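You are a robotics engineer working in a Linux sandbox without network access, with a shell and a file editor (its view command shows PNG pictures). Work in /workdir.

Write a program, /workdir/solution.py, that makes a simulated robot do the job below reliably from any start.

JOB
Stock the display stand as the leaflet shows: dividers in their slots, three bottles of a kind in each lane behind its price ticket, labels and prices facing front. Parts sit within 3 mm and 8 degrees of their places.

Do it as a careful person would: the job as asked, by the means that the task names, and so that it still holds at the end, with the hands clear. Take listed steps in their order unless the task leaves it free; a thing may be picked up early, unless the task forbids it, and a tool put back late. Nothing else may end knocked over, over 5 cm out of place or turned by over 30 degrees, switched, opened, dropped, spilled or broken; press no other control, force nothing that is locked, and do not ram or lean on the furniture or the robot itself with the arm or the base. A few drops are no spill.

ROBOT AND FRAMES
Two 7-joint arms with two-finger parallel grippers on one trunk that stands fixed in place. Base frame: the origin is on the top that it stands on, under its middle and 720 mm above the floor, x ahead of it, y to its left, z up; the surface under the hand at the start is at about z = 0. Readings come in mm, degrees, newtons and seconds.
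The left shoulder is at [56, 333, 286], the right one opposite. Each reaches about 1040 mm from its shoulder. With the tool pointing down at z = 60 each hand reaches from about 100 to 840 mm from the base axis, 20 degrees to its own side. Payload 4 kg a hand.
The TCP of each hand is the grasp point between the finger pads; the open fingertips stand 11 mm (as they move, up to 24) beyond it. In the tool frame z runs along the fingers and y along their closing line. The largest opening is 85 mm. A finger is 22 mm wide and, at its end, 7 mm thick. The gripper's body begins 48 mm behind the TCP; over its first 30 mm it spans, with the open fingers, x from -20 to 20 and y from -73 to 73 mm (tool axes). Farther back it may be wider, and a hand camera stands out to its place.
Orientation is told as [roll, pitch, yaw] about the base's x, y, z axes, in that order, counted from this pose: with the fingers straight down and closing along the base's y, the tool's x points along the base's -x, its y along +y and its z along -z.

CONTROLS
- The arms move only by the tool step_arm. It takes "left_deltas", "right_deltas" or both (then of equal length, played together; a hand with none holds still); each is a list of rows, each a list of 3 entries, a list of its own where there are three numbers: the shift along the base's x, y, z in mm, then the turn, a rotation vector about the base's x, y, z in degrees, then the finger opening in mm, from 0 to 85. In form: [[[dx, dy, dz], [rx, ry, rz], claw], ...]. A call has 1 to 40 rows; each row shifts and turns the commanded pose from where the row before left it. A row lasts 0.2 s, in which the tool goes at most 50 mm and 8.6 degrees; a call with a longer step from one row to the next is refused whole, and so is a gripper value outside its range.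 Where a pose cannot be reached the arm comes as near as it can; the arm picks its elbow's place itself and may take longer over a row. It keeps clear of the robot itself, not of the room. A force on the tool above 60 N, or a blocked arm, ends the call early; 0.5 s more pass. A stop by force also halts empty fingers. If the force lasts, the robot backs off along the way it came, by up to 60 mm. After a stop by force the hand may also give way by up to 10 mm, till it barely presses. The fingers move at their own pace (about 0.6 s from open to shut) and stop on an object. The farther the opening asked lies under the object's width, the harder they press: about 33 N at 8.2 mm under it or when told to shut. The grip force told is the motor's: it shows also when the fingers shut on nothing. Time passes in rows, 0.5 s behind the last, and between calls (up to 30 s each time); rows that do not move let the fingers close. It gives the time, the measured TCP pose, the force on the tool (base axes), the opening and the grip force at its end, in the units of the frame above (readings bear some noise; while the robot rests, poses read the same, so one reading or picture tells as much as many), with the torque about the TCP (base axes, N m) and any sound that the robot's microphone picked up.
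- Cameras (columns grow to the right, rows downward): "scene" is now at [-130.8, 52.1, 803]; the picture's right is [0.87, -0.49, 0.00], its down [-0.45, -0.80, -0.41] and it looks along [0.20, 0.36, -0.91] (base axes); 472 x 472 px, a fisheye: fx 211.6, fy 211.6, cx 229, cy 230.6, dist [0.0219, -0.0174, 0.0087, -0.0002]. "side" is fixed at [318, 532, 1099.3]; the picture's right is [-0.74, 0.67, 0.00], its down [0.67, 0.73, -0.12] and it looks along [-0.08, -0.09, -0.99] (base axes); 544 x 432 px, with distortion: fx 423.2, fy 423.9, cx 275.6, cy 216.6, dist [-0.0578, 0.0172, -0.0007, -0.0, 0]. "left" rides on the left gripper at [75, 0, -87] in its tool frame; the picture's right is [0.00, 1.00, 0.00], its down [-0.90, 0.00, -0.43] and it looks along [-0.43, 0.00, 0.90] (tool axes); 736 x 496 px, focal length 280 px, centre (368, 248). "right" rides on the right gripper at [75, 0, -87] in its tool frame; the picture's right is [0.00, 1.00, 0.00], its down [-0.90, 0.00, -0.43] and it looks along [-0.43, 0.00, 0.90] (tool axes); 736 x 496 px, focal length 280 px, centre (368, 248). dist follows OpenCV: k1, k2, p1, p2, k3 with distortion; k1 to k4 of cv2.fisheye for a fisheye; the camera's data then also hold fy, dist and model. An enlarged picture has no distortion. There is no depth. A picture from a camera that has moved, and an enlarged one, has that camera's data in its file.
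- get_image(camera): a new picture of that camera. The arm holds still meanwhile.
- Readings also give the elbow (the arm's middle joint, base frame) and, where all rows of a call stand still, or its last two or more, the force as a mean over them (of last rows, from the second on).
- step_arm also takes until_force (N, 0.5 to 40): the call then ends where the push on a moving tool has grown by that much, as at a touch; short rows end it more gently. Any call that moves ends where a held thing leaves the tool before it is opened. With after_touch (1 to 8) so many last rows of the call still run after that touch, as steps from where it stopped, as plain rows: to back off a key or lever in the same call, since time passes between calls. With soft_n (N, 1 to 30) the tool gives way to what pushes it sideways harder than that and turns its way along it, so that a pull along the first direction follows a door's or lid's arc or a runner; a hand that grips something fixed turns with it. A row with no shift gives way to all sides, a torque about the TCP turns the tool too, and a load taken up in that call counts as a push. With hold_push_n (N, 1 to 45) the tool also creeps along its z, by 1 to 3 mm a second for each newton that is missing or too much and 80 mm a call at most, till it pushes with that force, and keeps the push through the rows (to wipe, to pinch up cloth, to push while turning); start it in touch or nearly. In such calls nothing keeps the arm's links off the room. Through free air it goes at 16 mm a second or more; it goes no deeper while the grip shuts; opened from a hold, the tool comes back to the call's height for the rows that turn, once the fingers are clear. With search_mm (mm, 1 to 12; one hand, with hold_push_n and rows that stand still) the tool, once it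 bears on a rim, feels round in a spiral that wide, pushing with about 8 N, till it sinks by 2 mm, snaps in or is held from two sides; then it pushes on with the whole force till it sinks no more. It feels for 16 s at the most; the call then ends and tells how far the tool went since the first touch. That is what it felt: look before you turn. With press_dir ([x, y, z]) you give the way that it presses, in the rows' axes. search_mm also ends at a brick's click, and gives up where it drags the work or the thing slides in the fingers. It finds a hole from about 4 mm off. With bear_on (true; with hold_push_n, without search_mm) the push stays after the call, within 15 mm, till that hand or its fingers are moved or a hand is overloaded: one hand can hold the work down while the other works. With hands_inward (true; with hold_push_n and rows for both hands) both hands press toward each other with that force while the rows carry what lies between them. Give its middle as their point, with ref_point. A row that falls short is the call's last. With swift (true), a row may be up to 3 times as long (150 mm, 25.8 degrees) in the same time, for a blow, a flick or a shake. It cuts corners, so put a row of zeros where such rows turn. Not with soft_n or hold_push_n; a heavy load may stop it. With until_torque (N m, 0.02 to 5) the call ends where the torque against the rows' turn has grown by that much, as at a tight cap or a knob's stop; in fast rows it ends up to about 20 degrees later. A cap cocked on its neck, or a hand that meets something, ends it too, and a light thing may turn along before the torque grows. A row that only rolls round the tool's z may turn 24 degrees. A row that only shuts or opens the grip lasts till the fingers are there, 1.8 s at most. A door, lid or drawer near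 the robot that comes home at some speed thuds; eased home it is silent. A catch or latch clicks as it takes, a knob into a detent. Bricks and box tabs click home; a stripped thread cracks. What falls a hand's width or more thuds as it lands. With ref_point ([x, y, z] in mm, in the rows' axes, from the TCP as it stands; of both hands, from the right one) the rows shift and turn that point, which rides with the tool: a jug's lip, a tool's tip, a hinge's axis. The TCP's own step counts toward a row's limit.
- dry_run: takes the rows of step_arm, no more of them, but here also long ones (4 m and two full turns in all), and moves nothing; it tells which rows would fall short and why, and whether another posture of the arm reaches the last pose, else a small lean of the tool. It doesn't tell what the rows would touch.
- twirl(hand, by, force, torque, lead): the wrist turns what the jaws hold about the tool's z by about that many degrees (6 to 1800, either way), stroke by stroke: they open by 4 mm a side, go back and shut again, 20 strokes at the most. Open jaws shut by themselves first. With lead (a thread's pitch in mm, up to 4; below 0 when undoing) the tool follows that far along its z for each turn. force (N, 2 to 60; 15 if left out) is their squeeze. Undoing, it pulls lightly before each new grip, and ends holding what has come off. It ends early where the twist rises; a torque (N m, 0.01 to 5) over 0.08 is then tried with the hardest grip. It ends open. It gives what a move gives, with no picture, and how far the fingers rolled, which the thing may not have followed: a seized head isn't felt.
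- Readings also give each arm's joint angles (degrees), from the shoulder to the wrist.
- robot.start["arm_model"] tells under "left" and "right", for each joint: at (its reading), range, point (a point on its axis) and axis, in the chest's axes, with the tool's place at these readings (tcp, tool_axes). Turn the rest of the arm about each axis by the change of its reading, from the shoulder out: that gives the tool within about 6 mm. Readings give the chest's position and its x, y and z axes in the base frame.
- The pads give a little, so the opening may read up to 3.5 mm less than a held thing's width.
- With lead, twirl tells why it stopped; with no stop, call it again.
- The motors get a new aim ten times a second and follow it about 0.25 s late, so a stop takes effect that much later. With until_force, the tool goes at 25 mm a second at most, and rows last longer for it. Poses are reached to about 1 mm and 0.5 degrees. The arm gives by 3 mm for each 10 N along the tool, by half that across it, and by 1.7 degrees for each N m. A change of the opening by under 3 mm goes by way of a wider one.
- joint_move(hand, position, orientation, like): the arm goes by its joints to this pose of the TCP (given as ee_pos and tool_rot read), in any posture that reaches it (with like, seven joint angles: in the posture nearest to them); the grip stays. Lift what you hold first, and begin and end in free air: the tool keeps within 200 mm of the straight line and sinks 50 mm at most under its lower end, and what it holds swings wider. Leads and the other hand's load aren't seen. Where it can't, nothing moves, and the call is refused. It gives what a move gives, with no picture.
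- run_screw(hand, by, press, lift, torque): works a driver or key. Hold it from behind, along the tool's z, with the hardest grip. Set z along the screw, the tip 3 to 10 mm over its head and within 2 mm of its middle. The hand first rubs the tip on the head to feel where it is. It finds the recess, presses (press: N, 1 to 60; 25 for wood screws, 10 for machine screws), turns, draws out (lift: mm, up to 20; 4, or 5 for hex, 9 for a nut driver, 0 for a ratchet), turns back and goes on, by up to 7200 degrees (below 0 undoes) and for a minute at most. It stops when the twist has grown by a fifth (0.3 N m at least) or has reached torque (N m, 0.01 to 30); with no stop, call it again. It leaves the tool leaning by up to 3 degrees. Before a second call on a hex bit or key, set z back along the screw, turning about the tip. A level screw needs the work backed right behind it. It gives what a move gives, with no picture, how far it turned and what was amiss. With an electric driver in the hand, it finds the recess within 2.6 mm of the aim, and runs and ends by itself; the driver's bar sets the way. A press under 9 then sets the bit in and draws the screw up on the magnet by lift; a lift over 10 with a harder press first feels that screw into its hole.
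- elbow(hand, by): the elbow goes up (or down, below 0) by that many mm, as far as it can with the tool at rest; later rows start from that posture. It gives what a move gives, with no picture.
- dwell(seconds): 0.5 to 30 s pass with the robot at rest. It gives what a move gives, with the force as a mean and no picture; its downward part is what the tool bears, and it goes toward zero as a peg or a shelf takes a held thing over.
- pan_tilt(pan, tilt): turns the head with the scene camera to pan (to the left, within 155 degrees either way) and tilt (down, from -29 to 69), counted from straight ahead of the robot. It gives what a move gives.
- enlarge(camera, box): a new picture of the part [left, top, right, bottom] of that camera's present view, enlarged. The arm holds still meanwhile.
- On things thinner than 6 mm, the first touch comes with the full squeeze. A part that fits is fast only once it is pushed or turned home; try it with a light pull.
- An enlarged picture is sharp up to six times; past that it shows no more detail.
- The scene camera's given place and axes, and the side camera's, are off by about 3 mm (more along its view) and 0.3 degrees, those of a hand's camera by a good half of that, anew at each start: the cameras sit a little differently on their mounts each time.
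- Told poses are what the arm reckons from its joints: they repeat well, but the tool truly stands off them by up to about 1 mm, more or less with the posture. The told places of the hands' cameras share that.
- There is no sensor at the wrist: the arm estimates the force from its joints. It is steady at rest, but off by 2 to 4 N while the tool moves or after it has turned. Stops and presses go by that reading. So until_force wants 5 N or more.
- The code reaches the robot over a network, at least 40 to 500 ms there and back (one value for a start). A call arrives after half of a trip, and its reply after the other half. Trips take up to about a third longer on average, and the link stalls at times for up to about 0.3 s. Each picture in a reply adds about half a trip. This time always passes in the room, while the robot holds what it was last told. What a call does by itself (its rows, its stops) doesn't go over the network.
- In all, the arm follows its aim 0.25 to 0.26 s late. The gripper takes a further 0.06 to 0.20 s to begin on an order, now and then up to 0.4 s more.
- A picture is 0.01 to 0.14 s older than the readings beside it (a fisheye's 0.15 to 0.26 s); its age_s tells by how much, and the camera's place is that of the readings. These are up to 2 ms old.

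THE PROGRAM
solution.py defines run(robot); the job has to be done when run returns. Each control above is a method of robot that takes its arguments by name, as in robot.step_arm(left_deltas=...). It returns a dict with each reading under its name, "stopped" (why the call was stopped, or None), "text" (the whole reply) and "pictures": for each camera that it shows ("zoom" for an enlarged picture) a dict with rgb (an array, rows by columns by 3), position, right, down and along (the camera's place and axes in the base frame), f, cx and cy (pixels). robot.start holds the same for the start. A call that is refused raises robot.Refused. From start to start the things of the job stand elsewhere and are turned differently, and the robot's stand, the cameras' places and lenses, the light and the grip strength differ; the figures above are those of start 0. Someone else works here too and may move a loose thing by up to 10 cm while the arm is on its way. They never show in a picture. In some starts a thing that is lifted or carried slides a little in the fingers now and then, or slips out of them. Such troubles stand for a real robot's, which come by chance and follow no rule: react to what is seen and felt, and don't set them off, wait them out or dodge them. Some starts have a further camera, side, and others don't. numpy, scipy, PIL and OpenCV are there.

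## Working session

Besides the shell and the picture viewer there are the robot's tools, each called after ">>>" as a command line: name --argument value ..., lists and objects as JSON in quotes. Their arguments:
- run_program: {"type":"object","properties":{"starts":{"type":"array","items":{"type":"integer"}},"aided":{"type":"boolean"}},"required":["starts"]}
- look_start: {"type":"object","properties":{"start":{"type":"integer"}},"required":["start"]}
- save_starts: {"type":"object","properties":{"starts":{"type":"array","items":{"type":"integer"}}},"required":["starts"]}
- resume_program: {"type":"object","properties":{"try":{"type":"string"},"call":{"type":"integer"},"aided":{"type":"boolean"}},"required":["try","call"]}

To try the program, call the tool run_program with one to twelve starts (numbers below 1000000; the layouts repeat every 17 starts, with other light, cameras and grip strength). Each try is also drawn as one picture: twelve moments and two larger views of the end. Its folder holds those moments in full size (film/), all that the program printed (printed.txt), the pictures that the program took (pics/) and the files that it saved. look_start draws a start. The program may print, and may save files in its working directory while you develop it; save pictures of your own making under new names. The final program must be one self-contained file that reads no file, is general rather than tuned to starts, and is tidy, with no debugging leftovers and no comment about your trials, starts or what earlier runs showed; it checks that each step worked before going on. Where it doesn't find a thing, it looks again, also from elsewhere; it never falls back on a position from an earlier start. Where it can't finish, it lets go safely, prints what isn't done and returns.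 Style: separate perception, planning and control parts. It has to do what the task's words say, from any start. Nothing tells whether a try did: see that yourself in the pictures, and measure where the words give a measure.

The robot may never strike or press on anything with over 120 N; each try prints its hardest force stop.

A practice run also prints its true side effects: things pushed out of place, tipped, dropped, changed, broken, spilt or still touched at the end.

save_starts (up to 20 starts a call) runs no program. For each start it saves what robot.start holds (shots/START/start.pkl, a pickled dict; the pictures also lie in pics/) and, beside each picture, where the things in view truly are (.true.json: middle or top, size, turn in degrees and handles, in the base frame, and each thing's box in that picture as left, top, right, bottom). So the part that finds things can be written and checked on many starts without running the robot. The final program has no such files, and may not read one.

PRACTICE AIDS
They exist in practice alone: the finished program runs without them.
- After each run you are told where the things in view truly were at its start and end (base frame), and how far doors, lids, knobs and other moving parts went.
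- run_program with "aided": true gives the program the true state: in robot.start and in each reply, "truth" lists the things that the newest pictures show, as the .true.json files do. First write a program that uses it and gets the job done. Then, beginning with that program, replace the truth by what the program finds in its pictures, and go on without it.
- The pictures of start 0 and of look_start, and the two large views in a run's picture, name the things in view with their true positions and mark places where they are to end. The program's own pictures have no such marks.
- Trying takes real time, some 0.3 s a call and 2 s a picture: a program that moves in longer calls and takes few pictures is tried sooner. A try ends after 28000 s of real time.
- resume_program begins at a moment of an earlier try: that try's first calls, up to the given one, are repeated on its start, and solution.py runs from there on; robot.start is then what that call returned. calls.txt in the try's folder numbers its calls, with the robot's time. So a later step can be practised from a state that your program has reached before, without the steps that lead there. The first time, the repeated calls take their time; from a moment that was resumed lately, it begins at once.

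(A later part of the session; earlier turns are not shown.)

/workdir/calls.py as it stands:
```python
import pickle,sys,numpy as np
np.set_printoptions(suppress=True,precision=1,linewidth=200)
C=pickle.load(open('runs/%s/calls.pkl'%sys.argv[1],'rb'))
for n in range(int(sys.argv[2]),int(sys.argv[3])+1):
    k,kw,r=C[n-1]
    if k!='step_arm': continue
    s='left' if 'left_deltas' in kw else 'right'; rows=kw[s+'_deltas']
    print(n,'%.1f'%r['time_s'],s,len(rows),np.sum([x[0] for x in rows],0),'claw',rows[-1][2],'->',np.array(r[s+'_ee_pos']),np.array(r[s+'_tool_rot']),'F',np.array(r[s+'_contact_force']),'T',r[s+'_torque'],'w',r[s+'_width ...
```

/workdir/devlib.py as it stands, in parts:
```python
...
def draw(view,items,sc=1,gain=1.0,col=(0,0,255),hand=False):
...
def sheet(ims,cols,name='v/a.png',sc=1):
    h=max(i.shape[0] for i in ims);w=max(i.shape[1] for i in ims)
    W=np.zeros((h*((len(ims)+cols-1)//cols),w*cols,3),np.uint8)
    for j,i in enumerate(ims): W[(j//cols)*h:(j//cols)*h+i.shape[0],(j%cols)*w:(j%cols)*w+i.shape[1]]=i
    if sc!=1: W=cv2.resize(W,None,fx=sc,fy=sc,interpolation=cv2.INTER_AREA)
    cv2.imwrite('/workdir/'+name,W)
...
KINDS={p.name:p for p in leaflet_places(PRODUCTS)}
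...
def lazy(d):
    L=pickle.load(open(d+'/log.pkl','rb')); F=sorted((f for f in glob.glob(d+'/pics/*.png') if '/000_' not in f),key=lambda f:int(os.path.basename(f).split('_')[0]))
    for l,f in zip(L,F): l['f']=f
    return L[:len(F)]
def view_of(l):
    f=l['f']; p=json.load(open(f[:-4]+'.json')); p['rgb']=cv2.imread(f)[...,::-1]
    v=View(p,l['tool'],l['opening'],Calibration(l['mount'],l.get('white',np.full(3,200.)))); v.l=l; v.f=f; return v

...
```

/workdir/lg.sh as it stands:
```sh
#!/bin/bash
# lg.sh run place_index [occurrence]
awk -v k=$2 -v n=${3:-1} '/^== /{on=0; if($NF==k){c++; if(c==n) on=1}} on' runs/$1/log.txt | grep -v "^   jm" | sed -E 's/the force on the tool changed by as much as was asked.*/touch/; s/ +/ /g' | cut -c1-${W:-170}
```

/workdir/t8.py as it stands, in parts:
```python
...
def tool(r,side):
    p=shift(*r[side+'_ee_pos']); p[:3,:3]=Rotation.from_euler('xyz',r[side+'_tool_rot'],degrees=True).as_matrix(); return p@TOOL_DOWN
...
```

```bash
cd /workdir; for r in 2 3 5 6 8 9; do echo "#### $r"; grep -E "^(Setback|INSPECT|   true|surveyed|      |Not done|The stand|END|Trace)" runs/013_start$r/log.txt | sed -E 's/(0.0\/0 ){4}/D /; s/( -)+$//' | cut -c1-170 | grep -v "^   true"; grep "^== " runs/013_start$r/log.txt | awk '{printf "%s ",$NF}'; echo; done
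```

```text
#### 2
surveyed [58 116s cpu26] []
INSPECT [171 310s cpu35] True D - - - - - - - - - - - - 
INSPECT [294 503s cpu40] True D 0.0/0 0.0/0 0.0/0 - - - - - - - - - 
Setback: the iron bottle slipped out of the left hand
INSPECT [355 636s cpu57] True D 0.0/0 0.0/0 0.0/0 - - - - - - - - - 
surveyed [355 636s cpu69] [] 
      iron bottle [405. 786.  28.] terr [ 1.6 -1.2  2. ] yaw 179 tilt 88/90
Setback: no iron bottle is in reach
INSPECT [401 760s cpu85] True D 0.0/0 0.0/0 0.0/0 - - - - - - - - - 
surveyed [401 760s cpu97] [] 
      iron bottle [406. 786.  33.] terr [ 2.9 -1.4  6.8] yaw 178 tilt 88/90
Setback: no iron bottle is in reach
INSPECT [446 878s cpu113] True D 0.0/0 0.0/0 0.0/0 - - - - - - - - - 
surveyed [446 878s cpu126] [] 
      iron bottle [406. 786.  30.] terr [ 2.6 -1.2  3.5] yaw 179 tilt 87/90
Setback: no iron bottle is in reach
INSPECT [492 1004s cpu141] True D 0.0/0 0.0/0 0.0/0 - - - - - - - - - 
surveyed [492 1004s cpu154] [] 
      iron bottle [406. 785.  35.] terr [ 3.4 -2.   8.8] yaw 177 tilt 87/90
Setback: no iron bottle is in reach
Not done: iron bottle, lutein bottle, fish oil bottle, iron bottle, lutein bottle, fish oil bottle, iron bottle, lutein bottle, fish oil bottle.
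END [494 1024s cpu154]
0 1 2 3 4 5 6 7 7 7 7 7 
#### 3
surveyed [58 106s cpu26] []
INSPECT [170 282s cpu34] True D - - - - - - - - - - - - 
INSPECT [260 410s cpu38] True D 0.0/0 0.0/0 0.0/0 - - - - - - - - - 
INSPECT [340 531s cpu45] True D 0.0/0 0.0/0 0.0/0 0.5/0 0.6/0 0.5/0 - - - - - - 
Setback: the iron bottle slipped out of the left hand
INSPECT [403 650s cpu61] True D 0.0/0 0.0/0 0.0/0 0.8/2 0.7/0 0.5/0 - - - - - - 
surveyed [406 650s cpu74] [] 
      iron bottle [416. 610.  26.] terr [ 0.3 -0.3  0.3] yaw 180 tilt 91/90
Setback: the iron bottle is not where it was
INSPECT [456 779s cpu89] True D 0.0/0 0.0/0 0.0/0 0.7/1 0.6/0 0.5/0 - - - - - - 
surveyed [459 779s cpu102] [] 
      iron bottle [416. 610.  26.] terr [ 0.5 -0.5  0. ] yaw -180 tilt 90/90
Setback: the iron bottle is not where it was
INSPECT [509 904s cpu118] True D 0.0/0 0.0/0 0.0/0 0.9/0 0.4/1 0.5/0 - - - - - - 
surveyed [512 904s cpu131] [] 
      iron bottle [416. 608.  29.] terr [ 0.2 -1.6  2.8] yaw -180 tilt 93/90
Setback: the iron bottle is not where it was
INSPECT [562 1031s cpu145] True D 0.0/0 0.0/0 0.0/0 0.6/0 0.3/1 0.8/0 - - - - - - 
surveyed [565 1031s cpu159] [] 
      iron bottle [416. 610.  28.] terr [0.1 0.1 1.5] yaw -179 tilt 89/90
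Setback: the iron bottle is not where it was
Not done: iron bottle, lutein bottle, fish oil bottle, iron bottle, lutein bottle, fish oil bottle.
END [573 1067s cpu159]
0 1 2 3 4 5 6 7 8 9 10 10 10 10 10 
#### 5
surveyed [61 122s cpu26] []
INSPECT [176 325s cpu35] True D - - - - - - - - - - - - 
Setback: the lutein ticket does not go into its place
INSPECT [303 534s cpu52] True D 0.0/0 - - - - - - - - - - - 
surveyed [303 534s cpu70] [] 
      fish oil bottle [142. 431.  51.] terr [ -0.7 -10.8   4.1] yaw 6 tilt 15/0
INSPECT [362 636s cpu73] True D 0.0/0 0.0/0 0.0/0 - - - - - - - - - 
INSPECT [450 776s cpu82] True D 0.0/0 0.0/0 0.0/0 0.3/0 1.3/0 2.6/0 - - - - - - 
INSPECT [487 834s cpu85] True D 0.0/0 0.0/0 0.0/0 0.2/1 1.4/0 0.5/0 - - - - - - 
INSPECT [570 972s cpu93] True D 0.0/0 0.0/0 0.0/0 0.5/1 1.1/0 0.3/0 0.7/0 0.7/0 0.9/0 - - - 
INSPECT [657 1120s cpu99] True D 0.0/0 0.0/0 0.0/0 0.1/1 0.9/0 0.7/0 0.5/0 0.8/2 0.9/0 0.9/0 0.8/0 1.2/0 
The stand is stocked.
END [662 1133s cpu100]
0 1 2 3 4 5 5 6 7 8 9 9 10 11 12 13 14 15 
#### 6
surveyed [61 129s cpu31] [] 
      fish oil bottle [ 99. 442.  53.] terr [10.8  3.3  5.8] yaw -64 tilt 18/0
INSPECT [221 427s cpu40] True 0.0/0 0.0/0 9.3/6 0.0/0 - - - - - - - - - - - - 
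INSPECT [258 485s cpu43] True D - - - - - - - - - - - - 
INSPECT [344 610s cpu47] True 6.1/7 D 0.0/0 0.0/0 - - - - - - - - - 
INSPECT [384 681s cpu49] True D 0.0/0 0.0/0 0.0/0 - - - - - - - - - 
Setback: the lutein bottle is not where it was
INSPECT [464 854s cpu67] True D 0.0/0 0.0/0 0.0/0 1.0/0 - - - - - - - - 
surveyed [465 854s cpu80] [] 
      fish oil bottle [ 89. 435.  48.] terr [ 1.1 -4.   1.2] yaw 15 tilt 8/0
INSPECT [527 978s cpu88] True D 0.0/0 0.0/0 0.0/0 1.1/0 3.6/0 1.6/0 - - - - - - 
INSPECT [563 1036s cpu90] True D 0.0/0 0.0/0 0.0/0 1.1/1 4.1/0 2.0/0 - - - - - - 
INSPECT [599 1099s cpu93] True D 0.0/0 0.0/0 0.0/0 1.1/1 6.1/0 1.9/0 - - - - - - 
INSPECT [633 1151s cpu96] True D 0.0/0 0.0/0 0.0/0 1.0/1 0.4/0 2.0/1 - - - - - - 
INSPECT [718 1304s cpu103] True D 0.0/0 0.0/0 0.0/0 1.2/1 1.0/1 1.8/0 0.3/0 0.5/0 0.8/0 - - - 
INSPECT [811 1458s cpu110] True D 0.0/0 0.0/0 0.0/0 1.0/1 1.0/1 1.5/0 0.3/2 0.3/0 0.6/2 1.1/0 0.7/0 2.5/0 
INSPECT [846 1509s cpu113] True D 0.0/0 0.0/0 0.0/0 0.9/1 1.0/1 1.3/0 0.3/2 0.2/0 1.5/2 1.3/1 0.8/0 1.5/0 
The stand is stocked.
END [851 1523s cpu113]
0 1 2 3 2 4 5 6 0 7 8 8 9 8 8 8 10 11 12 13 14 15 15 
#### 8
surveyed [60 116s cpu28] []
INSPECT [197 331s cpu37] True D - - - - - - - - - - - - 
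INSPECT [324 552s cpu44] True D 0.0/0 0.0/0 0.0/0 - - - - - - - - - 
INSPECT [401 668s cpu51] True D 0.0/0 0.0/0 0.0/0 0.9/0 1.0/0 0.9/0 - - - - - - 
Setback: the lutein bottle slipped out of the left hand
INSPECT [489 843s cpu70] True D 0.0/0 0.0/0 0.0/0 1.3/1 0.9/0 0.8/0 0.7/0 - - - - - 
surveyed [492 843s cpu84] [] 
      lutein bottle [ 243. -139.   61.] terr [ 4.9 -0.5  3.4] yaw 38 tilt 71/63
INSPECT [571 980s cpu91] True D 0.0/0 0.0/0 0.0/0 1.3/1 0.9/1 0.8/0 0.8/1 1.1/0 1.7/0 - - - 
INSPECT [608 1042s cpu94] True D 0.0/0 0.0/0 0.0/0 1.0/1 1.6/1 0.9/0 0.7/1 0.2/0 1.7/4 - - - 
INSPECT [694 1159s cpu101] True D 0.0/0 0.0/0 0.0/0 1.1/1 1.6/1 0.8/0 0.8/0 0.3/1 1.9/4 0.8/0 1.4/0 0.3/0 
The stand is stocked.
END [699 1171s cpu101]
0 1 2 3 4 5 6 7 8 9 10 11 11 12 11 13 14 15 
#### 9
surveyed [62 133s cpu27] []
INSPECT [186 345s cpu37] True D - - - - - - - - - - - - 
INSPECT [271 464s cpu40] True D 0.0/0 0.0/0 0.0/0 - - - - - - - - - 
Setback: the iron bottle slipped out of the left hand
INSPECT [331 597s cpu56] True D 0.0/0 0.0/0 0.0/0 - - - - - - - - - 
surveyed [331 597s cpu65] []
INSPECT [409 725s cpu72] True D 0.0/0 0.0/0 0.0/0 0.3/0 1.1/0 1.4/0 - - - - - - 
INSPECT [443 769s cpu75] True D 0.0/0 0.0/0 0.0/0 0.4/1 1.0/0 1.4/0 - - - - - - 
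INSPECT [525 893s cpu82] True D 0.0/0 0.0/0 0.0/0 0.5/1 1.0/1 1.6/0 0.8/0 0.9/0 2.0/0 - - - 
INSPECT [608 1035s cpu90] True D 0.0/0 0.0/0 0.0/0 0.7/1 1.0/1 1.5/0 0.9/0 0.9/0 1.9/0 0.7/0 0.8/0 0.2/0 
The stand is stocked.
END [613 1048s cpu90]
0 1 2 3 4 5 6 7 7 8 9 8 10 11 12 13 14 15 
```

```bash
cd /workdir && ./lg.sh 013_start9 11; echo ...; ./lg.sh 013_start9 12 | tail -7; echo; ./lg.sh 013_start9 8; ./lg.sh 013_start9 9 | tail -6;  ./lg.sh 013_start9 8 2; echo; ./lg.sh 013_start3 10 1 | grep -v "^ true"; ./lg.sh 013_start3 10 2 | head -12
```

```text
== [469 806s cpu76] lutein bottle 11
 can_take True right lutein bottle [271. 284. 51.] g166 w41 lean0 direct twist 50.8
 measure True lutein bottle 1 [ 0.5 0.1 -0.2] sup 0.87 terr [ 0.1 -0.4 -0.6] yaw -0 tilt 0/0
 label -1.7 16
 measure True lutein bottle 1 [ 0.1 -1. -0.3] sup 0.83 terr [ 0.2 -1.4 -0.9] yaw -2 tilt 0/0
 label 2.5 17
 in hand [0.7 0.6 0. ] sup 0.87 w 40.8 terr [-0.3 -1.3 -1.1] yaw -2 tilt 0/1
 stand [ 0.1 0.2 -0.1 0. 0. 0. ] sup 0.99 n467
 label 25.0 10
 in hand [ 0.5 -0.1 0.1] sup 0.75 w 40.8 terr [-0.6 -1.5 -0.7] yaw 22 tilt 0/0
 stand [-0.3 -0.1 -0.1 0. -0. 0. ] sup 0.98 n374
 release [489 838s cpu78] [ 0.86 -0.09 -0.1 ] [0.5, 0.2, 1.5]
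...
 ! 512 ["stopped in row 13 (right hand): touch
 release [513 876s cpu80] [ 0.29 -0.24 1.34] [-1.0, -1.9, 4.7]
INSPECT [525 893s cpu82] True 0.0/0 0.0/0 0.0/0 0.0/0 0.0/0 0.0/0 0.0/0 0.5/1 1.0/1 1.6/0 0.8/0 0.9/0 2.0/0 - - - 
 true 0.5/0 0.5/0 0.5/0 1.5/0 0.1/1 1.4/0 0.9/0 0.8/0 0.8/2 1.0/2 0.5/1 1.5/22 1.1/3 - - -
 label -0.5 12
 label -22.5 14
 label -2.9 1

== [354 642s cpu67] lutein bottle 8
 can_take True right lutein bottle [109. 145. 50.] g4 w41 lean0 direct twist 6.9
 measure True lutein bottle 1 [-0.4 -0.9 -0.2] sup 0.89 terr [-0.9 -1.1 -0.9] yaw -1 tilt 0/0
 label -1.3 27
 measure True lutein bottle 1 [ 0.7 -0.5 -0.1] sup 0.86 terr [-0.2 -1.6 -1.1] yaw -3 tilt 0/0
 label -5.2 4
 in hand [ 0.3 0.8 -0.6] sup 0.86 w 40.3 terr [-0.2 -1. -0.9] yaw -9 tilt 0/0
 stand [-0.1 0.2 -0.1 0. -0. 0. ] sup 0.98 n551
 label -25.0 -1
 in hand [ 0.6 -0.3 0.2] sup 0.82 w 40.3 terr [-0.4 -1.5 -0.2] yaw -9 tilt 0/0
 stand [ 0.2 -0.1 0.1 -0. -0. 0. ] sup 0.99 n479
 release [374 674s cpu69] [-0.07 0.12 -0.42] [0.6, 0.6, 0.4]
 release [397 708s cpu71] [-0.09 -0.57 0.02] [0.2, -0.1, 0.9]
INSPECT [409 725s cpu72] True 0.0/0 0.0/0 0.0/0 0.0/0 0.0/0 0.0/0 0.0/0 0.3/0 1.1/0 1.4/0 - - - - - - 
 true 0.5/0 0.5/0 0.5/0 1.5/0 0.1/1 1.4/0 0.9/0 0.8/0 1.8/9 1.0/2 - - - - - -
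 label -1.2 14
 label 8.0 25
 label -1.2 4
== [412 725s cpu73] lutein bottle 8
 can_take True right lutein bottle [364. 12. 64.] g4 w41 lean0 direct twist 3.1
 measure True lutein bottle 1 [-1. -0.5 -0.2] sup 0.81 terr [-0.8 -1.4 -0.7] yaw -1 tilt 0/0
 measure True lutein bottle 1 [ 0.5 0.3 -0. ] sup 0.88 terr [-0.3 -1.2 -0.8] yaw -1 tilt 0/0
 label -5.3 5
 in hand [-0.4 0.6 0.3] sup 0.78 w 40.8 terr [-0.7 -1.7 -0.3] yaw -1 tilt 0/1
 stand [ 0.2 -0.4 0. -0. -0. -0. ] sup 0.93 n520
 label -25.0 -2
 in hand [ 0. -0.1 -0.2] sup 0.77 w 40.8 terr [-0.7 -1.1 -0.3] yaw -1 tilt 0/0
 stand [ 0.2 0. 0.3 -0. -0. -0. ] sup 1.00 n485
 release [431 752s cpu73] [0.52 0.15 0.63] [-0.4, -0.3, -0.9]
INSPECT [443 769s cpu75] True 0.0/0 0.0/0 0.0/0 0.0/0 0.0/0 0.0/0 0.0/0 0.4/1 1.0/0 1.4/0 - - - - - - 
 true 0.5/0 0.5/0 0.5/0 1.5/0 0.1/1 1.4/0 0.9/0 0.8/0 0.8/2 1.0/2 - - - - - -
 label 0.1 12
 label 0.9 25
 label -1.6 1

== [343 531s cpu45] iron bottle 10
 can_take True left iron bottle [420. 544. 56.] g148 w46 lean0 direct twist 16.5
 measure True iron bottle 1 [-0.2 0.6 0.6] sup 0.92 terr [ 0.3 0.1 -0.2] yaw 1 tilt 0/0
 label -1.4 34
 measure True iron bottle 1 [ 0.3 -0.1 0.2] sup 0.96 terr [0.6 0. 0. ] yaw -1 tilt 0/0
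 ! 357 ['heard: thud', 'stopped in row 9 (left hand): the held thing left the tool; the commanded pose is now the measured one']
Setback: the iron bottle slipped out of the left hand
survey [394 624s cpu47]
INSPECT [403 650s cpu61] True 0.0/0 0.0/0 0.0/0 0.0/0 0.0/0 0.0/0 0.0/0 0.8/2 0.7/0 0.5/0 - - - - - - 
 label -0.8 16
 label 0.4 19
 label 0.5 4
surveyed [406 650s cpu74] [] 
 iron bottle [416. 610. 26.] terr [ 0.3 -0.3 0.3] yaw 180 tilt 91/90
== [406 650s cpu74] iron bottle 10
 can_take True left iron bottle [416. 610. 26.] g52 w46 lean45 regrasp twist 3.3
 measure False iron bottle 1 [0. 0. 0.] sup 0.91 terr [ 0.3 -0.3 0.3] yaw 180 tilt 91/90
Setback: the iron bottle is not where it was
survey [447 756s cpu75]
INSPECT [456 779s cpu89] True 0.0/0 0.0/0 0.0/0 0.0/0 0.0/0 0.0/0 0.0/0 0.7/1 0.6/0 0.5/0 - - - - - - 
 true 0.3/0 0.1/0 0.9/0 0.7/0 1.3/0 0.3/1 0.8/0 1.0/1 - 1.2/0 - - - - - -
 label -0.5 19
 label 1.1 17
 label 0.3 1
surveyed [459 779s cpu102] [] 
 iron bottle [416. 610. 26.] terr [ 0.5 -0.5 0. ] yaw -180 tilt 90/90
```

View /workdir/runs/013_start2/film.png

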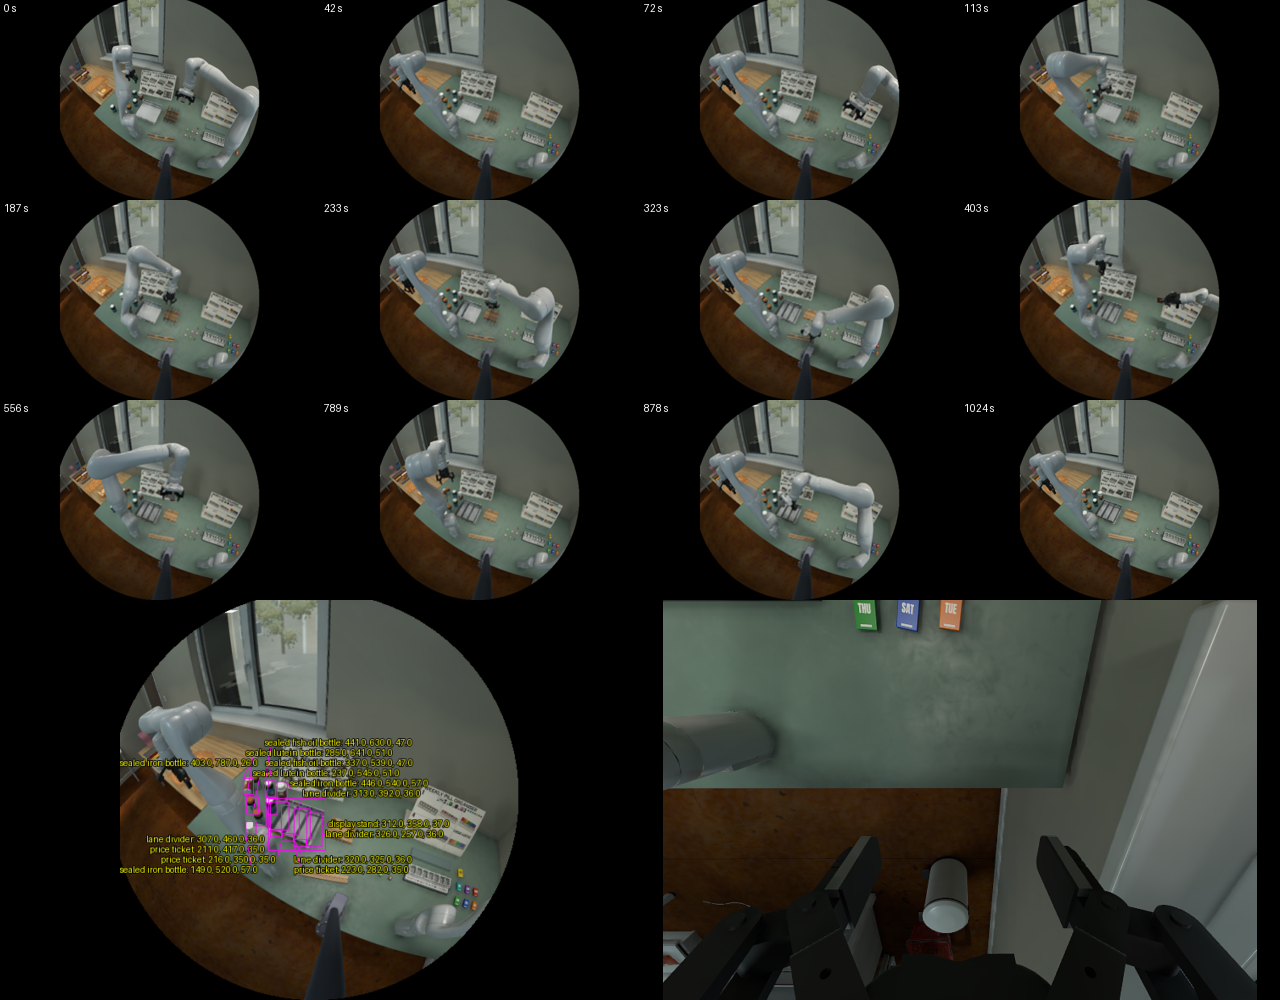

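```bash
cd /workdir && for r in 2 3 8 9; do n=$(grep "left the tool" runs/013_start$r/log.txt | awk '{print $2}'); echo "# $r $n"; grep "left the tool" runs/013_start$r/log.txt | cut -c1-60; python3 calls.py 013_start$r $((n-2)) $n | cut -c1-150; done; cat > t32.py <<'EOF'
exec(open('devlib.py').read())
ims=[]
for d,n,tag,k in (('runs/013_start3',406,'examine',0),('runs/013_start8',492,'examine',0),('runs/013_start8',492,'take',0),('runs/013_start9',524,'inspect',1),('runs/013_start9',524,'inspect',2),('runs/013_start9',524,'inspect',3)):
    l=[l for l in lazy(d) if l['n']>=n and l['tag']==tag][k]; v=view_of(l); ims.append(draw(v,[],1,1.2))
sheet(ims,3,sc=0.8)
EOF
python3 t32.py
```

```text
# 2 310
   ! 310 ['stopped in row 8 (left hand): the held thing left
308 532.3 left 4 [ 0.  0. 25.] claw 0.0 -> [320.5 724.2 141.3] [  0.4  -0.3 -85.2] F [-0.1 -0.9  0.7] T [0.16, 0.07, -0.27] w 46.4 
310 535.0 left 11 [  42.8 -292.6   96. ] claw 0.0 -> [335.7 621.3 237. ] [  0.2  -0.4 -85.2] F [-0.6 -1.4  0.3] T [0.28, -0.15, 0.08] w 0.0 row 8 (
# 3 357
   ! 357 ['heard: thud', 'stopped in row 9 (left hand): the 
355 546.2 left 4 [ 0.  0. 25.] claw 0.0 -> [419.2 543.9 140.7] [   0.1    0.  -147.8] F [ 0.8  1.  -0.9] T [-0.11, 0.11, -0.13] w 46.1 
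357 548.9 left 11 [ -47.1 -128.1  120. ] claw 0.0 -> [391.3 466.2 260.9] [ -0.2   0.  178.9] F [ 0.9 -0.8  0. ] T [0.13, 0.16, 0.01] w 0.0 row 9 (
# 8 441
   ! 441 ['stopped in row 10 (left hand): the held thing lef
439 724.5 left 4 [ 0.  0. 25.] claw 0.0 -> [202.8  34.9 128.9] [-0.1  0.1 41.6] F [ 1.8  0.9 -0.5] T [0.04, 0.28, 0.06] w 40.7 
441 728.1 left 10 [  95.9 -180.4  120. ] claw 0.0 -> [ 298.4 -146.   248.7] [-0.1  0.4 -4.5] F [2.4 0.9 1.1] T [-0.24, 0.57, 0.19] w 0.0 row 10 
# 9 286
   ! 286 ['stopped in row 4 (left hand): the held thing left
284 482.2 left 7 [  0.1  -0.2 -30.1] claw 68.0 -> [357.8 190.6 115.9] [ 0.2  0.1 69.8] F [-1.1  0.1  0.9] T [-0.03, -0.23, -0.15] w 67.9 
285 484.1 left 1 [0. 0. 0.] claw 0.0 -> [357.8 190.5 116. ] [ 0.1  0.1 69.8] F [-1.1  0.2  1.1] T [0.03, -0.35, -0.14] w 46.3 
286 486.6 left 4 [ 0.  0. 25.] claw 0.0 -> [357.4 190.5 140.5] [ 0.1  0.2 69.8] F [-2.1 -0.3 -0.7] T [0.07, -0.22, -0.12] w 0.0 row 4 (
```

View /workdir/v/a.png

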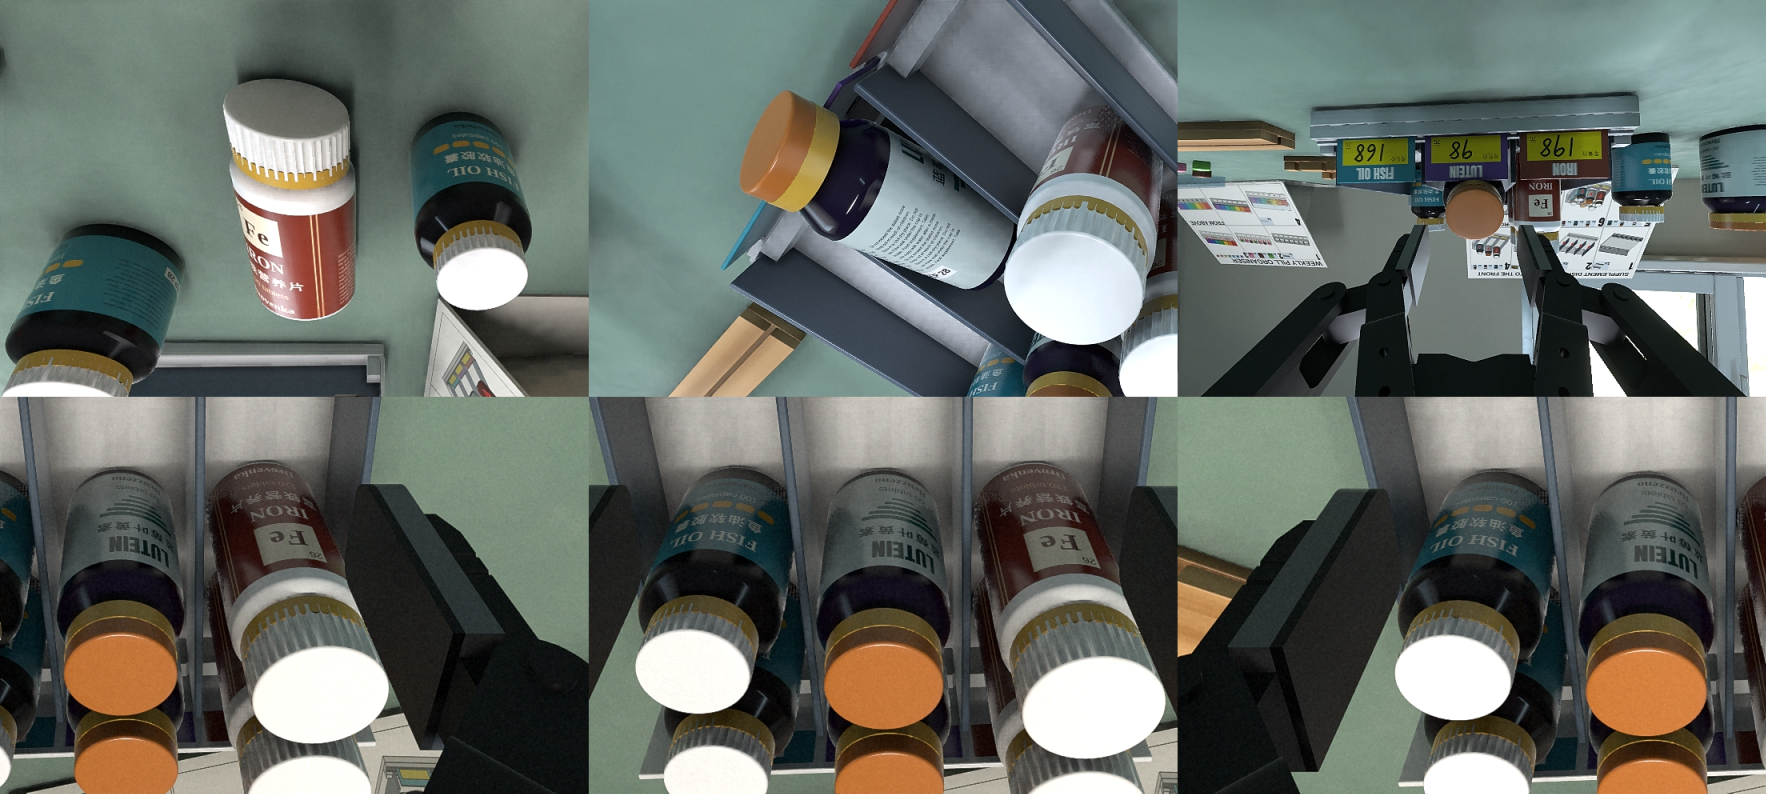

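```bash
cd /workdir && export W=140; ./lg.sh 013_start5 5 | grep -v "^ true" | head -32; echo; ./lg.sh 013_start6 2 | grep -v can_take; ./lg.sh 013_start6 8 2 | grep -v label;  ./lg.sh 013_start6 8 3 | grep -v label;
```

```text
== [207 367s cpu37] lutein ticket 5
 can_take True right lutein ticket [220. -41. 29.] g5 w2 lean10 direct twist 9.0
 measure True lutein ticket 1 [ 2.4 0.9 -0.3] sup 0.99 terr [ 1.9 1.2 -0.5] yaw -0 tilt 0/0
 measure True lutein ticket 2 [ 1.1 -0.6 -0.6] sup 0.87 terr [ 3. 0.6 -1.1] yaw -0 tilt 0/0
 slide [2.2 0. ] [0.8 0.5 0.1] sup 0.87 terr [ 0.8 -0.8 -2.1] yaw -0 tilt 0/0
 stand [-0. 0.4 -0.3 -0. -0. -0. ] sup 0.92 n510
 slide [0. 0.] [ 0. 1.8 -0.3] sup 0.66 terr [-1.1 1.9 -1.4] yaw 0 tilt 1/1
 stand [ 0.2 0.3 -0.4 -0. -0. -0.1] sup 0.83 n323
 ! 229 ["stopped in row 6 (right hand): touch
 ! 230 ["stopped in row 4 (right hand): touch
 slide [1.2 0. ] [ 0.3 1.6 -0.4] sup 0.67 terr [-0.3 0.3 -1.2] yaw 0 tilt 0/2
 stand [ 0.1 -0.2 -0.2 -0. -0. -0.1] sup 0.82 n334
 ! 235 ["stopped in row 6 (right hand): touch
 ! 236 ["stopped in row 5 (right hand): touch
 slide [3.2 0. ] [0.9 2.4 0.2] sup 0.72 terr [-0.2 -0.8 -1. ] yaw -1 tilt 1/2
 stand [-0.1 0.2 -0.5 -0. -0. 0. ] sup 0.88 n294
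 ! 241 ["stopped in row 6 (right hand): touch
 ! 242 ["stopped in row 4 (right hand): touch
 slide [0. 0.] [-0.5 0.2 -0.3] sup 0.62 terr [-1.2 1.7 -1.2] yaw -0 tilt 2/3
 stand [-0.2 0.3 -0.4 -0. -0. 0.1] sup 0.85 n337
 ! 247 ["stopped in row 6 (right hand): touch
 ! 248 ["stopped in row 4 (right hand): touch
Setback: the lutein ticket does not go into its place
 slide [0. 0.] [0.2 3.2 1. ] sup 0.52 terr [-0. 1.8 -1.1] yaw -2 tilt 3/0
 ! 254 ["stopped in row 10 (right hand): touch
 ! 255 ["stopped in row 3 (right hand): touch
 release [255 428s cpu38] [-0.36 -0.12 7.94] [-1.7, 0.1, -0.7]
survey [294 508s cpu38]
INSPECT [303 534s cpu52] True 0.0/0 0.0/0 0.0/0 0.0/0 0.0/0 - - - - - - - - - - - 
surveyed [303 534s cpu70] [] 
 fish oil bottle [142. 431. 51.] terr [ -0.7 -10.8 4.1] yaw 6 tilt 15/0

== [136 282s cpu36] divider 2
 measure True divider 1 [ 1. -1. -0.6] sup 0.96 terr [ 0.7 -1.1 -0.7] yaw -0 tilt 0/0
 measure True divider 2 [0. 0.3 0.3] sup 0.88 terr [ 0.7 -0.8 -0.4] yaw -0 tilt 0/0
 slide [0. 0.] [0.4 0.9 0.3] sup 0.99 terr [ 0.1 0.1 -1.3] yaw -0 tilt 1/0
 stand [-0.7 -1.5 -0.4 -0. -0. 0. ] sup 0.89 n915
 slide [0. 0.] [0.7 0.8 0.5] sup 0.87 terr [ 0.2 -0.6 -1. ] yaw -1 tilt 0/1
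 stand [-0.1 0.4 -0.2 -0. 0. -0. ] sup 0.81 n868
 ! 158 ["stopped in row 9 (right hand): touch
 ! 159 ["stopped in row 6 (right hand): touch
 ! 160 ["stopped in row 3 (right hand): touch
 slide [-1.4 0. ] [0. 0.1 1.1] sup 0.64 terr [-0.3 -1.1 -2.2] yaw -1 tilt 1/5
 stand [-0.1 -0.2 -0.2 -0. 0. -0. ] sup 0.90 n881
 ! 165 ["stopped in row 8 (right hand): touch
 ! 166 ["stopped in row 6 (right hand): touch
 ! 167 ["stopped in row 3 (right hand): touch
 slide [-1.4 0. ] [0.2 0.4 0.1] sup 0.51 terr [-0.2 -0. -2.4] yaw -1 tilt 1/5
 stand [ 0. 0. -0.1 -0. 0. 0. ] sup 0.88 n893
 ! 171 ["stopped in row 2 (right hand): touch
 ! 172 ["stopped in row 8 (right hand): touch
 ! 173 ["stopped in row 4 (right hand): touch
 slide [-1.8 0. ] [0.2 0.4 0.4] sup 0.72 terr [-0.2 -0.1 -3.1] yaw -1 tilt 0/5
 stand [ 0.2 0. -0.2 -0. 0. -0. ] sup 0.87 n885
 ! 178 ["stopped in row 4 (right hand): touch
 ! 179 ["stopped in row 7 (right hand): touch
 ! 180 ["stopped in row 6 (right hand): touch
 ! 181 ["stopped in row 3 (right hand): touch
 release [181 348s cpu38] [-1.07 0.24 6.92] [-3.9, -1.0, 0.6]
== [465 854s cpu80] lutein bottle 8
 can_take True left lutein bottle [479. 447. 51.] g4 w41 lean0 direct twist 9.3
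 measure True lutein bottle 1 [ 0.2 0.5 -0.2] sup 0.85 terr [-19.2 99.3 3.9] yaw 55 tilt 0/0
 measure True lutein bottle 1 [-0.1 -0. -0.2] sup 0.87 terr [-19.3 99.3 3.8] yaw 55 tilt 0/0
 in hand [-1.1 -0.1 1.1] sup 0.85 w 40.7 terr [ 3.3 -71.6 124.1] yaw -1 tilt 0/0
 stand [ 0.5 -0.3 0.5 -0. 0. -0. ] sup 0.90 n522
 in hand [ 0.5 -0.2 -0.5] sup 0.87 w 40.7 terr [ 3.7 -70.9 28.3] yaw -1 tilt 0/0
 stand [ 0.2 0.1 0.6 -0. 0. 0. ] sup 0.99 n489
 release [485 905s cpu82] [ 0.24 0.57 -0.34] [1.4, 1.6, 2.6]
== [530 978s cpu88] lutein bottle 8
 can_take True left lutein bottle [371. 110. 65.] g4 w41 lean0 direct twist 1.6
 measure True lutein bottle 1 [-0.7 -1. -0.1] sup 0.84 terr [-15.6 65.3 3.7] yaw -0 tilt 0/0
 measure True lutein bottle 1 [0.3 0.7 0. ] sup 0.86 terr [-15.2 66. 3.7] yaw -0 tilt 0/0
 in hand [-0.4 -0.1 0.3] sup 0.80 w 40.7 terr [ 3.1 -69.1 52.3] yaw -1 tilt 0/0
 stand [ 0.9 -0.4 0.6 -0. 0. 0.1] sup 0.96 n498
 in hand [ 0.4 -0. 0.5] sup 0.87 w 40.7 terr [ 3.2 -69.5 26.8] yaw -1 tilt 0/0
 stand [-0.1 0.3 0.6 -0. 0. 0. ] sup 0.98 n481
 release [551 1018s cpu89] [-0.61 -0.09 -0.8 ] [-1.2, -1.4, 1.0]
INSPECT [563 1036s cpu90] True 0.0/0 0.0/0 0.0/0 0.0/0 0.0/0 0.0/0 0.0/0 1.1/1 4.1/0 2.0/0 - - - - - - 
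 true 0.4/0 0.9/0 0.9/0 1.5/0 1.3/1 1.5/0 1.8/0 1.2/1 - 2.4/0 - - - - - -
```

```bash
cd /workdir && cat > pic.py <<'EOF'
# pic.py cols scale run:n[:k] ...   draws believed parts over logged pictures
exec(open('devlib.py').read())
ims=[]
for a in sys.argv[3:]:
    r,n=a.split(':')[:2]; L=[l for l in lazy('runs/'+r.replace('_','_start')) if l['n']>=int(n)]; l=L[0]; v=view_of(l)
    items=[(KINDS[l['load'][0]].shape,v.tool@l['load'][1])] if l['load'] else [(KINDS[n].shape,p) for n,p in l['parts'] or []]
    im=draw(v,[] if a.endswith(':-') else items,1,1.2); cv2.putText(im,'%s %d %s'%(r,l['n'],l['tag']),(4,20),0,.7,(0,255,255),2); ims.append(im)
sheet(ims,int(sys.argv[1]),sc=float(sys.argv[2]))
EOF
python3 pic.py 3 0.8 013_5:223 013_5:227 013_5:233 013_6:156 013_6:163:- 013_6:218:-;  python3 calls.py 013_start5 213 231 | cut -c1-170; python3 calls.py 013_start6 157 161 | cut -c1-170;  python3 calls.py 013_start6 549 555 | cut -c1-170; python3 calls.py 013_start6 586 591 | cut -c1-170
```

```text
213 375.6 right 8 [-51.7  72.8 -34. ] claw 28.0 -> [227.3 -29.7 161.3] [   0.4  -10.2 -115.3] F [-0.4 -2.3  1. ] T [0.42, -0.16, 0.13] w 28.3 
214 379.0 right 13 [  0.2  -0.5 -60.4] claw 28.0 -> [227.5 -30.3 101.5] [  -0.1  -10.  -115.3] F [-0.3 -0.1 -1.4] T [-0.03, 0.06, 0.08] w 28.3 
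216 380.3 right 1 [ -0.1  -2.8 -15.9] claw 28.0 -> [226.9 -32.8  85.8] [  -0.1   -9.9 -115.8] F [0.  0.5 0.3] T [-0.14, 0.01, 0.02] w 28.3 
217 382.4 right 7 [ -1.7  -5.  -29.8] claw 28.0 -> [225.5 -38.4  56. ] [  -0.1   -9.9 -115.3] F [ 0.9  0.2 -0.3] T [0.0, 0.15, -0.01] w 28.3 
218 383.7 right 1 [0. 0. 0.] claw 0.0 -> [225.3 -38.7  55.6] [  -0.1   -9.9 -115.4] F [ 0.3 -0.8 -0.3] T [0.16, 0.1, 0.04] w 2.1 
219 385.2 right 4 [ 0.  0. 25.] claw 0.0 -> [225.6 -38.5  80.7] [  -0.1   -9.9 -115.3] F [ 1.2  0.5 -2. ] T [-0.09, 0.26, -0.14] w 2.1 
221 388.0 right 8 [-29.6 207.4  48. ] claw 0.0 -> [195.9 169.6 127.5] [  0.2 -10.1 -88.9] F [-0.8 -0.9  1.1] T [0.19, -0.08, 0.01] w 2.1 
224 389.6 right 1 [-2.5  1.5  0. ] claw 0.0 -> [194.  170.9 128.7] [  0.   -9.9 -88.8] F [ 1.4  1.1 -1.4] T [-0.27, 0.27, -0.19] w 2.1 
225 392.2 right 9 [ -0.6   0.2 -41.3] claw 0.0 -> [192.8 171.   87.2] [  0.8  -9.9 -88.9] F [-0.6  0.7  2.1] T [0.06, 0.01, 0.12] w 2.1 
228 394.1 right 2 [ 3.3 -2.2 -8.9] claw 0.0 -> [196.6 168.7  78.1] [  1.4  -9.9 -89.1] F [-0.5  0.4 -0.8] T [0.02, -0.26, 0.07] w 2.1 
229 396.1 right 9 [ -0.5   0.1 -16.5] claw 0.0 -> [195.7 169.   73.6] [  1.8  -9.7 -89.1] F [-0.3 -1.8 -0.2] T [0.12, 0.11, 0.12] w 2.1 row 6 (
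230 397.6 right 7 [  0.4  -0.2 -12. ] claw 0.0 -> [195.8 169.1  73.6] [  1.8  -9.7 -89.1] F [1.2 0.2 0. ] T [-0.05, 0.0, -0.06] w 2.1 row 4 (
231 398.7 right 2 [ 0.  0. 12.] claw 0.0 -> [195.8 168.4  85.5] [  1.8  -9.6 -89.1] F [-0.4 -0.5 -1.5] T [-0.03, -0.25, -0.1] w 2.1 
157 314.1 right 2 [ 4.8  0.5 -8.2] claw 0.0 -> [313.5  72.6  81.4] [1.2 0.2 4.5] F [0.8 1.  0.2] T [-0.18, 0.22, 0.22] w 4.2 
158 316.7 right 13 [  0.2  -0.5 -25.9] claw 0.0 -> [312.7  72.3  68.6] [ 0.8 -0.4  4.9] F [-1.6  0.6  0.4] T [0.04, -0.09, -0.2] w 4.2 row 9 (
159 318.7 right 7 [  1.   -0.2 -13.1] claw 0.0 -> [312.5  72.1  63.1] [ 1.  -0.1  4.8] F [-1.1 -1.   1.6] T [-0.36, 0.19, 0.01] w 4.2 row 6 (
160 320.2 right 4 [ 1.2  0.  -7.6] claw 0.0 -> [312.5  72.1  63.1] [ 1.  -0.1  4.8] F [-5.1 -2.1  1.6] T [-0.01, -0.43, -0.03] w 4.2 row 3 (
161 321.4 right 2 [ 0.  0. 12.] claw 0.0 -> [312.9  71.9  74.3] [0.9 0.5 4.8] F [-1.9 -1.4 -1.9] T [0.26, 0.58, 0.07] w 4.2 
550 1014.6 left 2 [ 0.5 -0.2 -7.8] claw 0.0 -> [374.3 110.3 145. ] [ -0.1  -0.6 -85.7] F [ 1.1  0.4 -0.6] T [-0.07, 0.15, 0.0] w 40.7 
551 1018.0 left 13 [  0.5  -0.3 -25.7] claw 0.0 -> [374.6 110.3 119.2] [  0.    0.1 -85.7] F [-1.2 -1.4  1. ] T [0.16, -0.17, 0.04] w 40.7 
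552 1019.5 left 1 [0. 0. 0.] claw 42.0 -> [374.4 110.5 118.9] [ -0.1   0.1 -85.7] F [-1.1 -0.6  0.5] T [0.13, -0.13, 0.0] w 41.4 
553 1020.9 left 1 [0. 0. 0.] claw 49.0 -> [374.4 110.5 118.9] [ -0.1   0.1 -85.7] F [-0.5 -0.8  0.6] T [0.23, -0.07, -0.03] w 48.6 
554 1022.5 left 4 [ 0.1 -0.1 45. ] claw 49.0 -> [374.1 110.  163.8] [  0.    0.  -85.7] F [-2.  -0.9  0.4] T [0.22, -0.31, -0.05] w 48.6 
586 1077.5 left 2 [ 1.  -0.4 -9.1] claw 0.0 -> [374.6 109.9 144.8] [ -0.2  -0.5 -83.4] F [ 0.5 -1.5 -1.1] T [0.3, 0.08, 0.07] w 40.7 
587 1080.9 left 13 [  0.2   0.5 -25.6] claw 0.0 -> [374.8 110.4 118.9] [  0.2  -0.2 -83.9] F [-0.8 -0.2  1. ] T [-0.07, -0.21, -0.06] w 40.7 
588 1082.5 left 1 [0. 0. 0.] claw 42.0 -> [375.  110.4 118.8] [  0.2  -0.2 -83.9] F [-0.7  0.2  0.5] T [-0.06, -0.18, -0.03] w 41.4 
589 1083.9 left 1 [0. 0. 0.] claw 49.0 -> [375.  110.4 118.6] [  0.2  -0.2 -83.9] F [-0.8  0.6  0.1] T [-0.12, -0.18, 0.03] w 48.6 
590 1085.6 left 4 [-0.2  0.1 45. ] claw 49.0 -> [374.8 109.5 163.7] [  0.2  -0.2 -83.9] F [-1.2 -0.2 -1.3] T [0.03, -0.32, -0.17] w 48.6 
```

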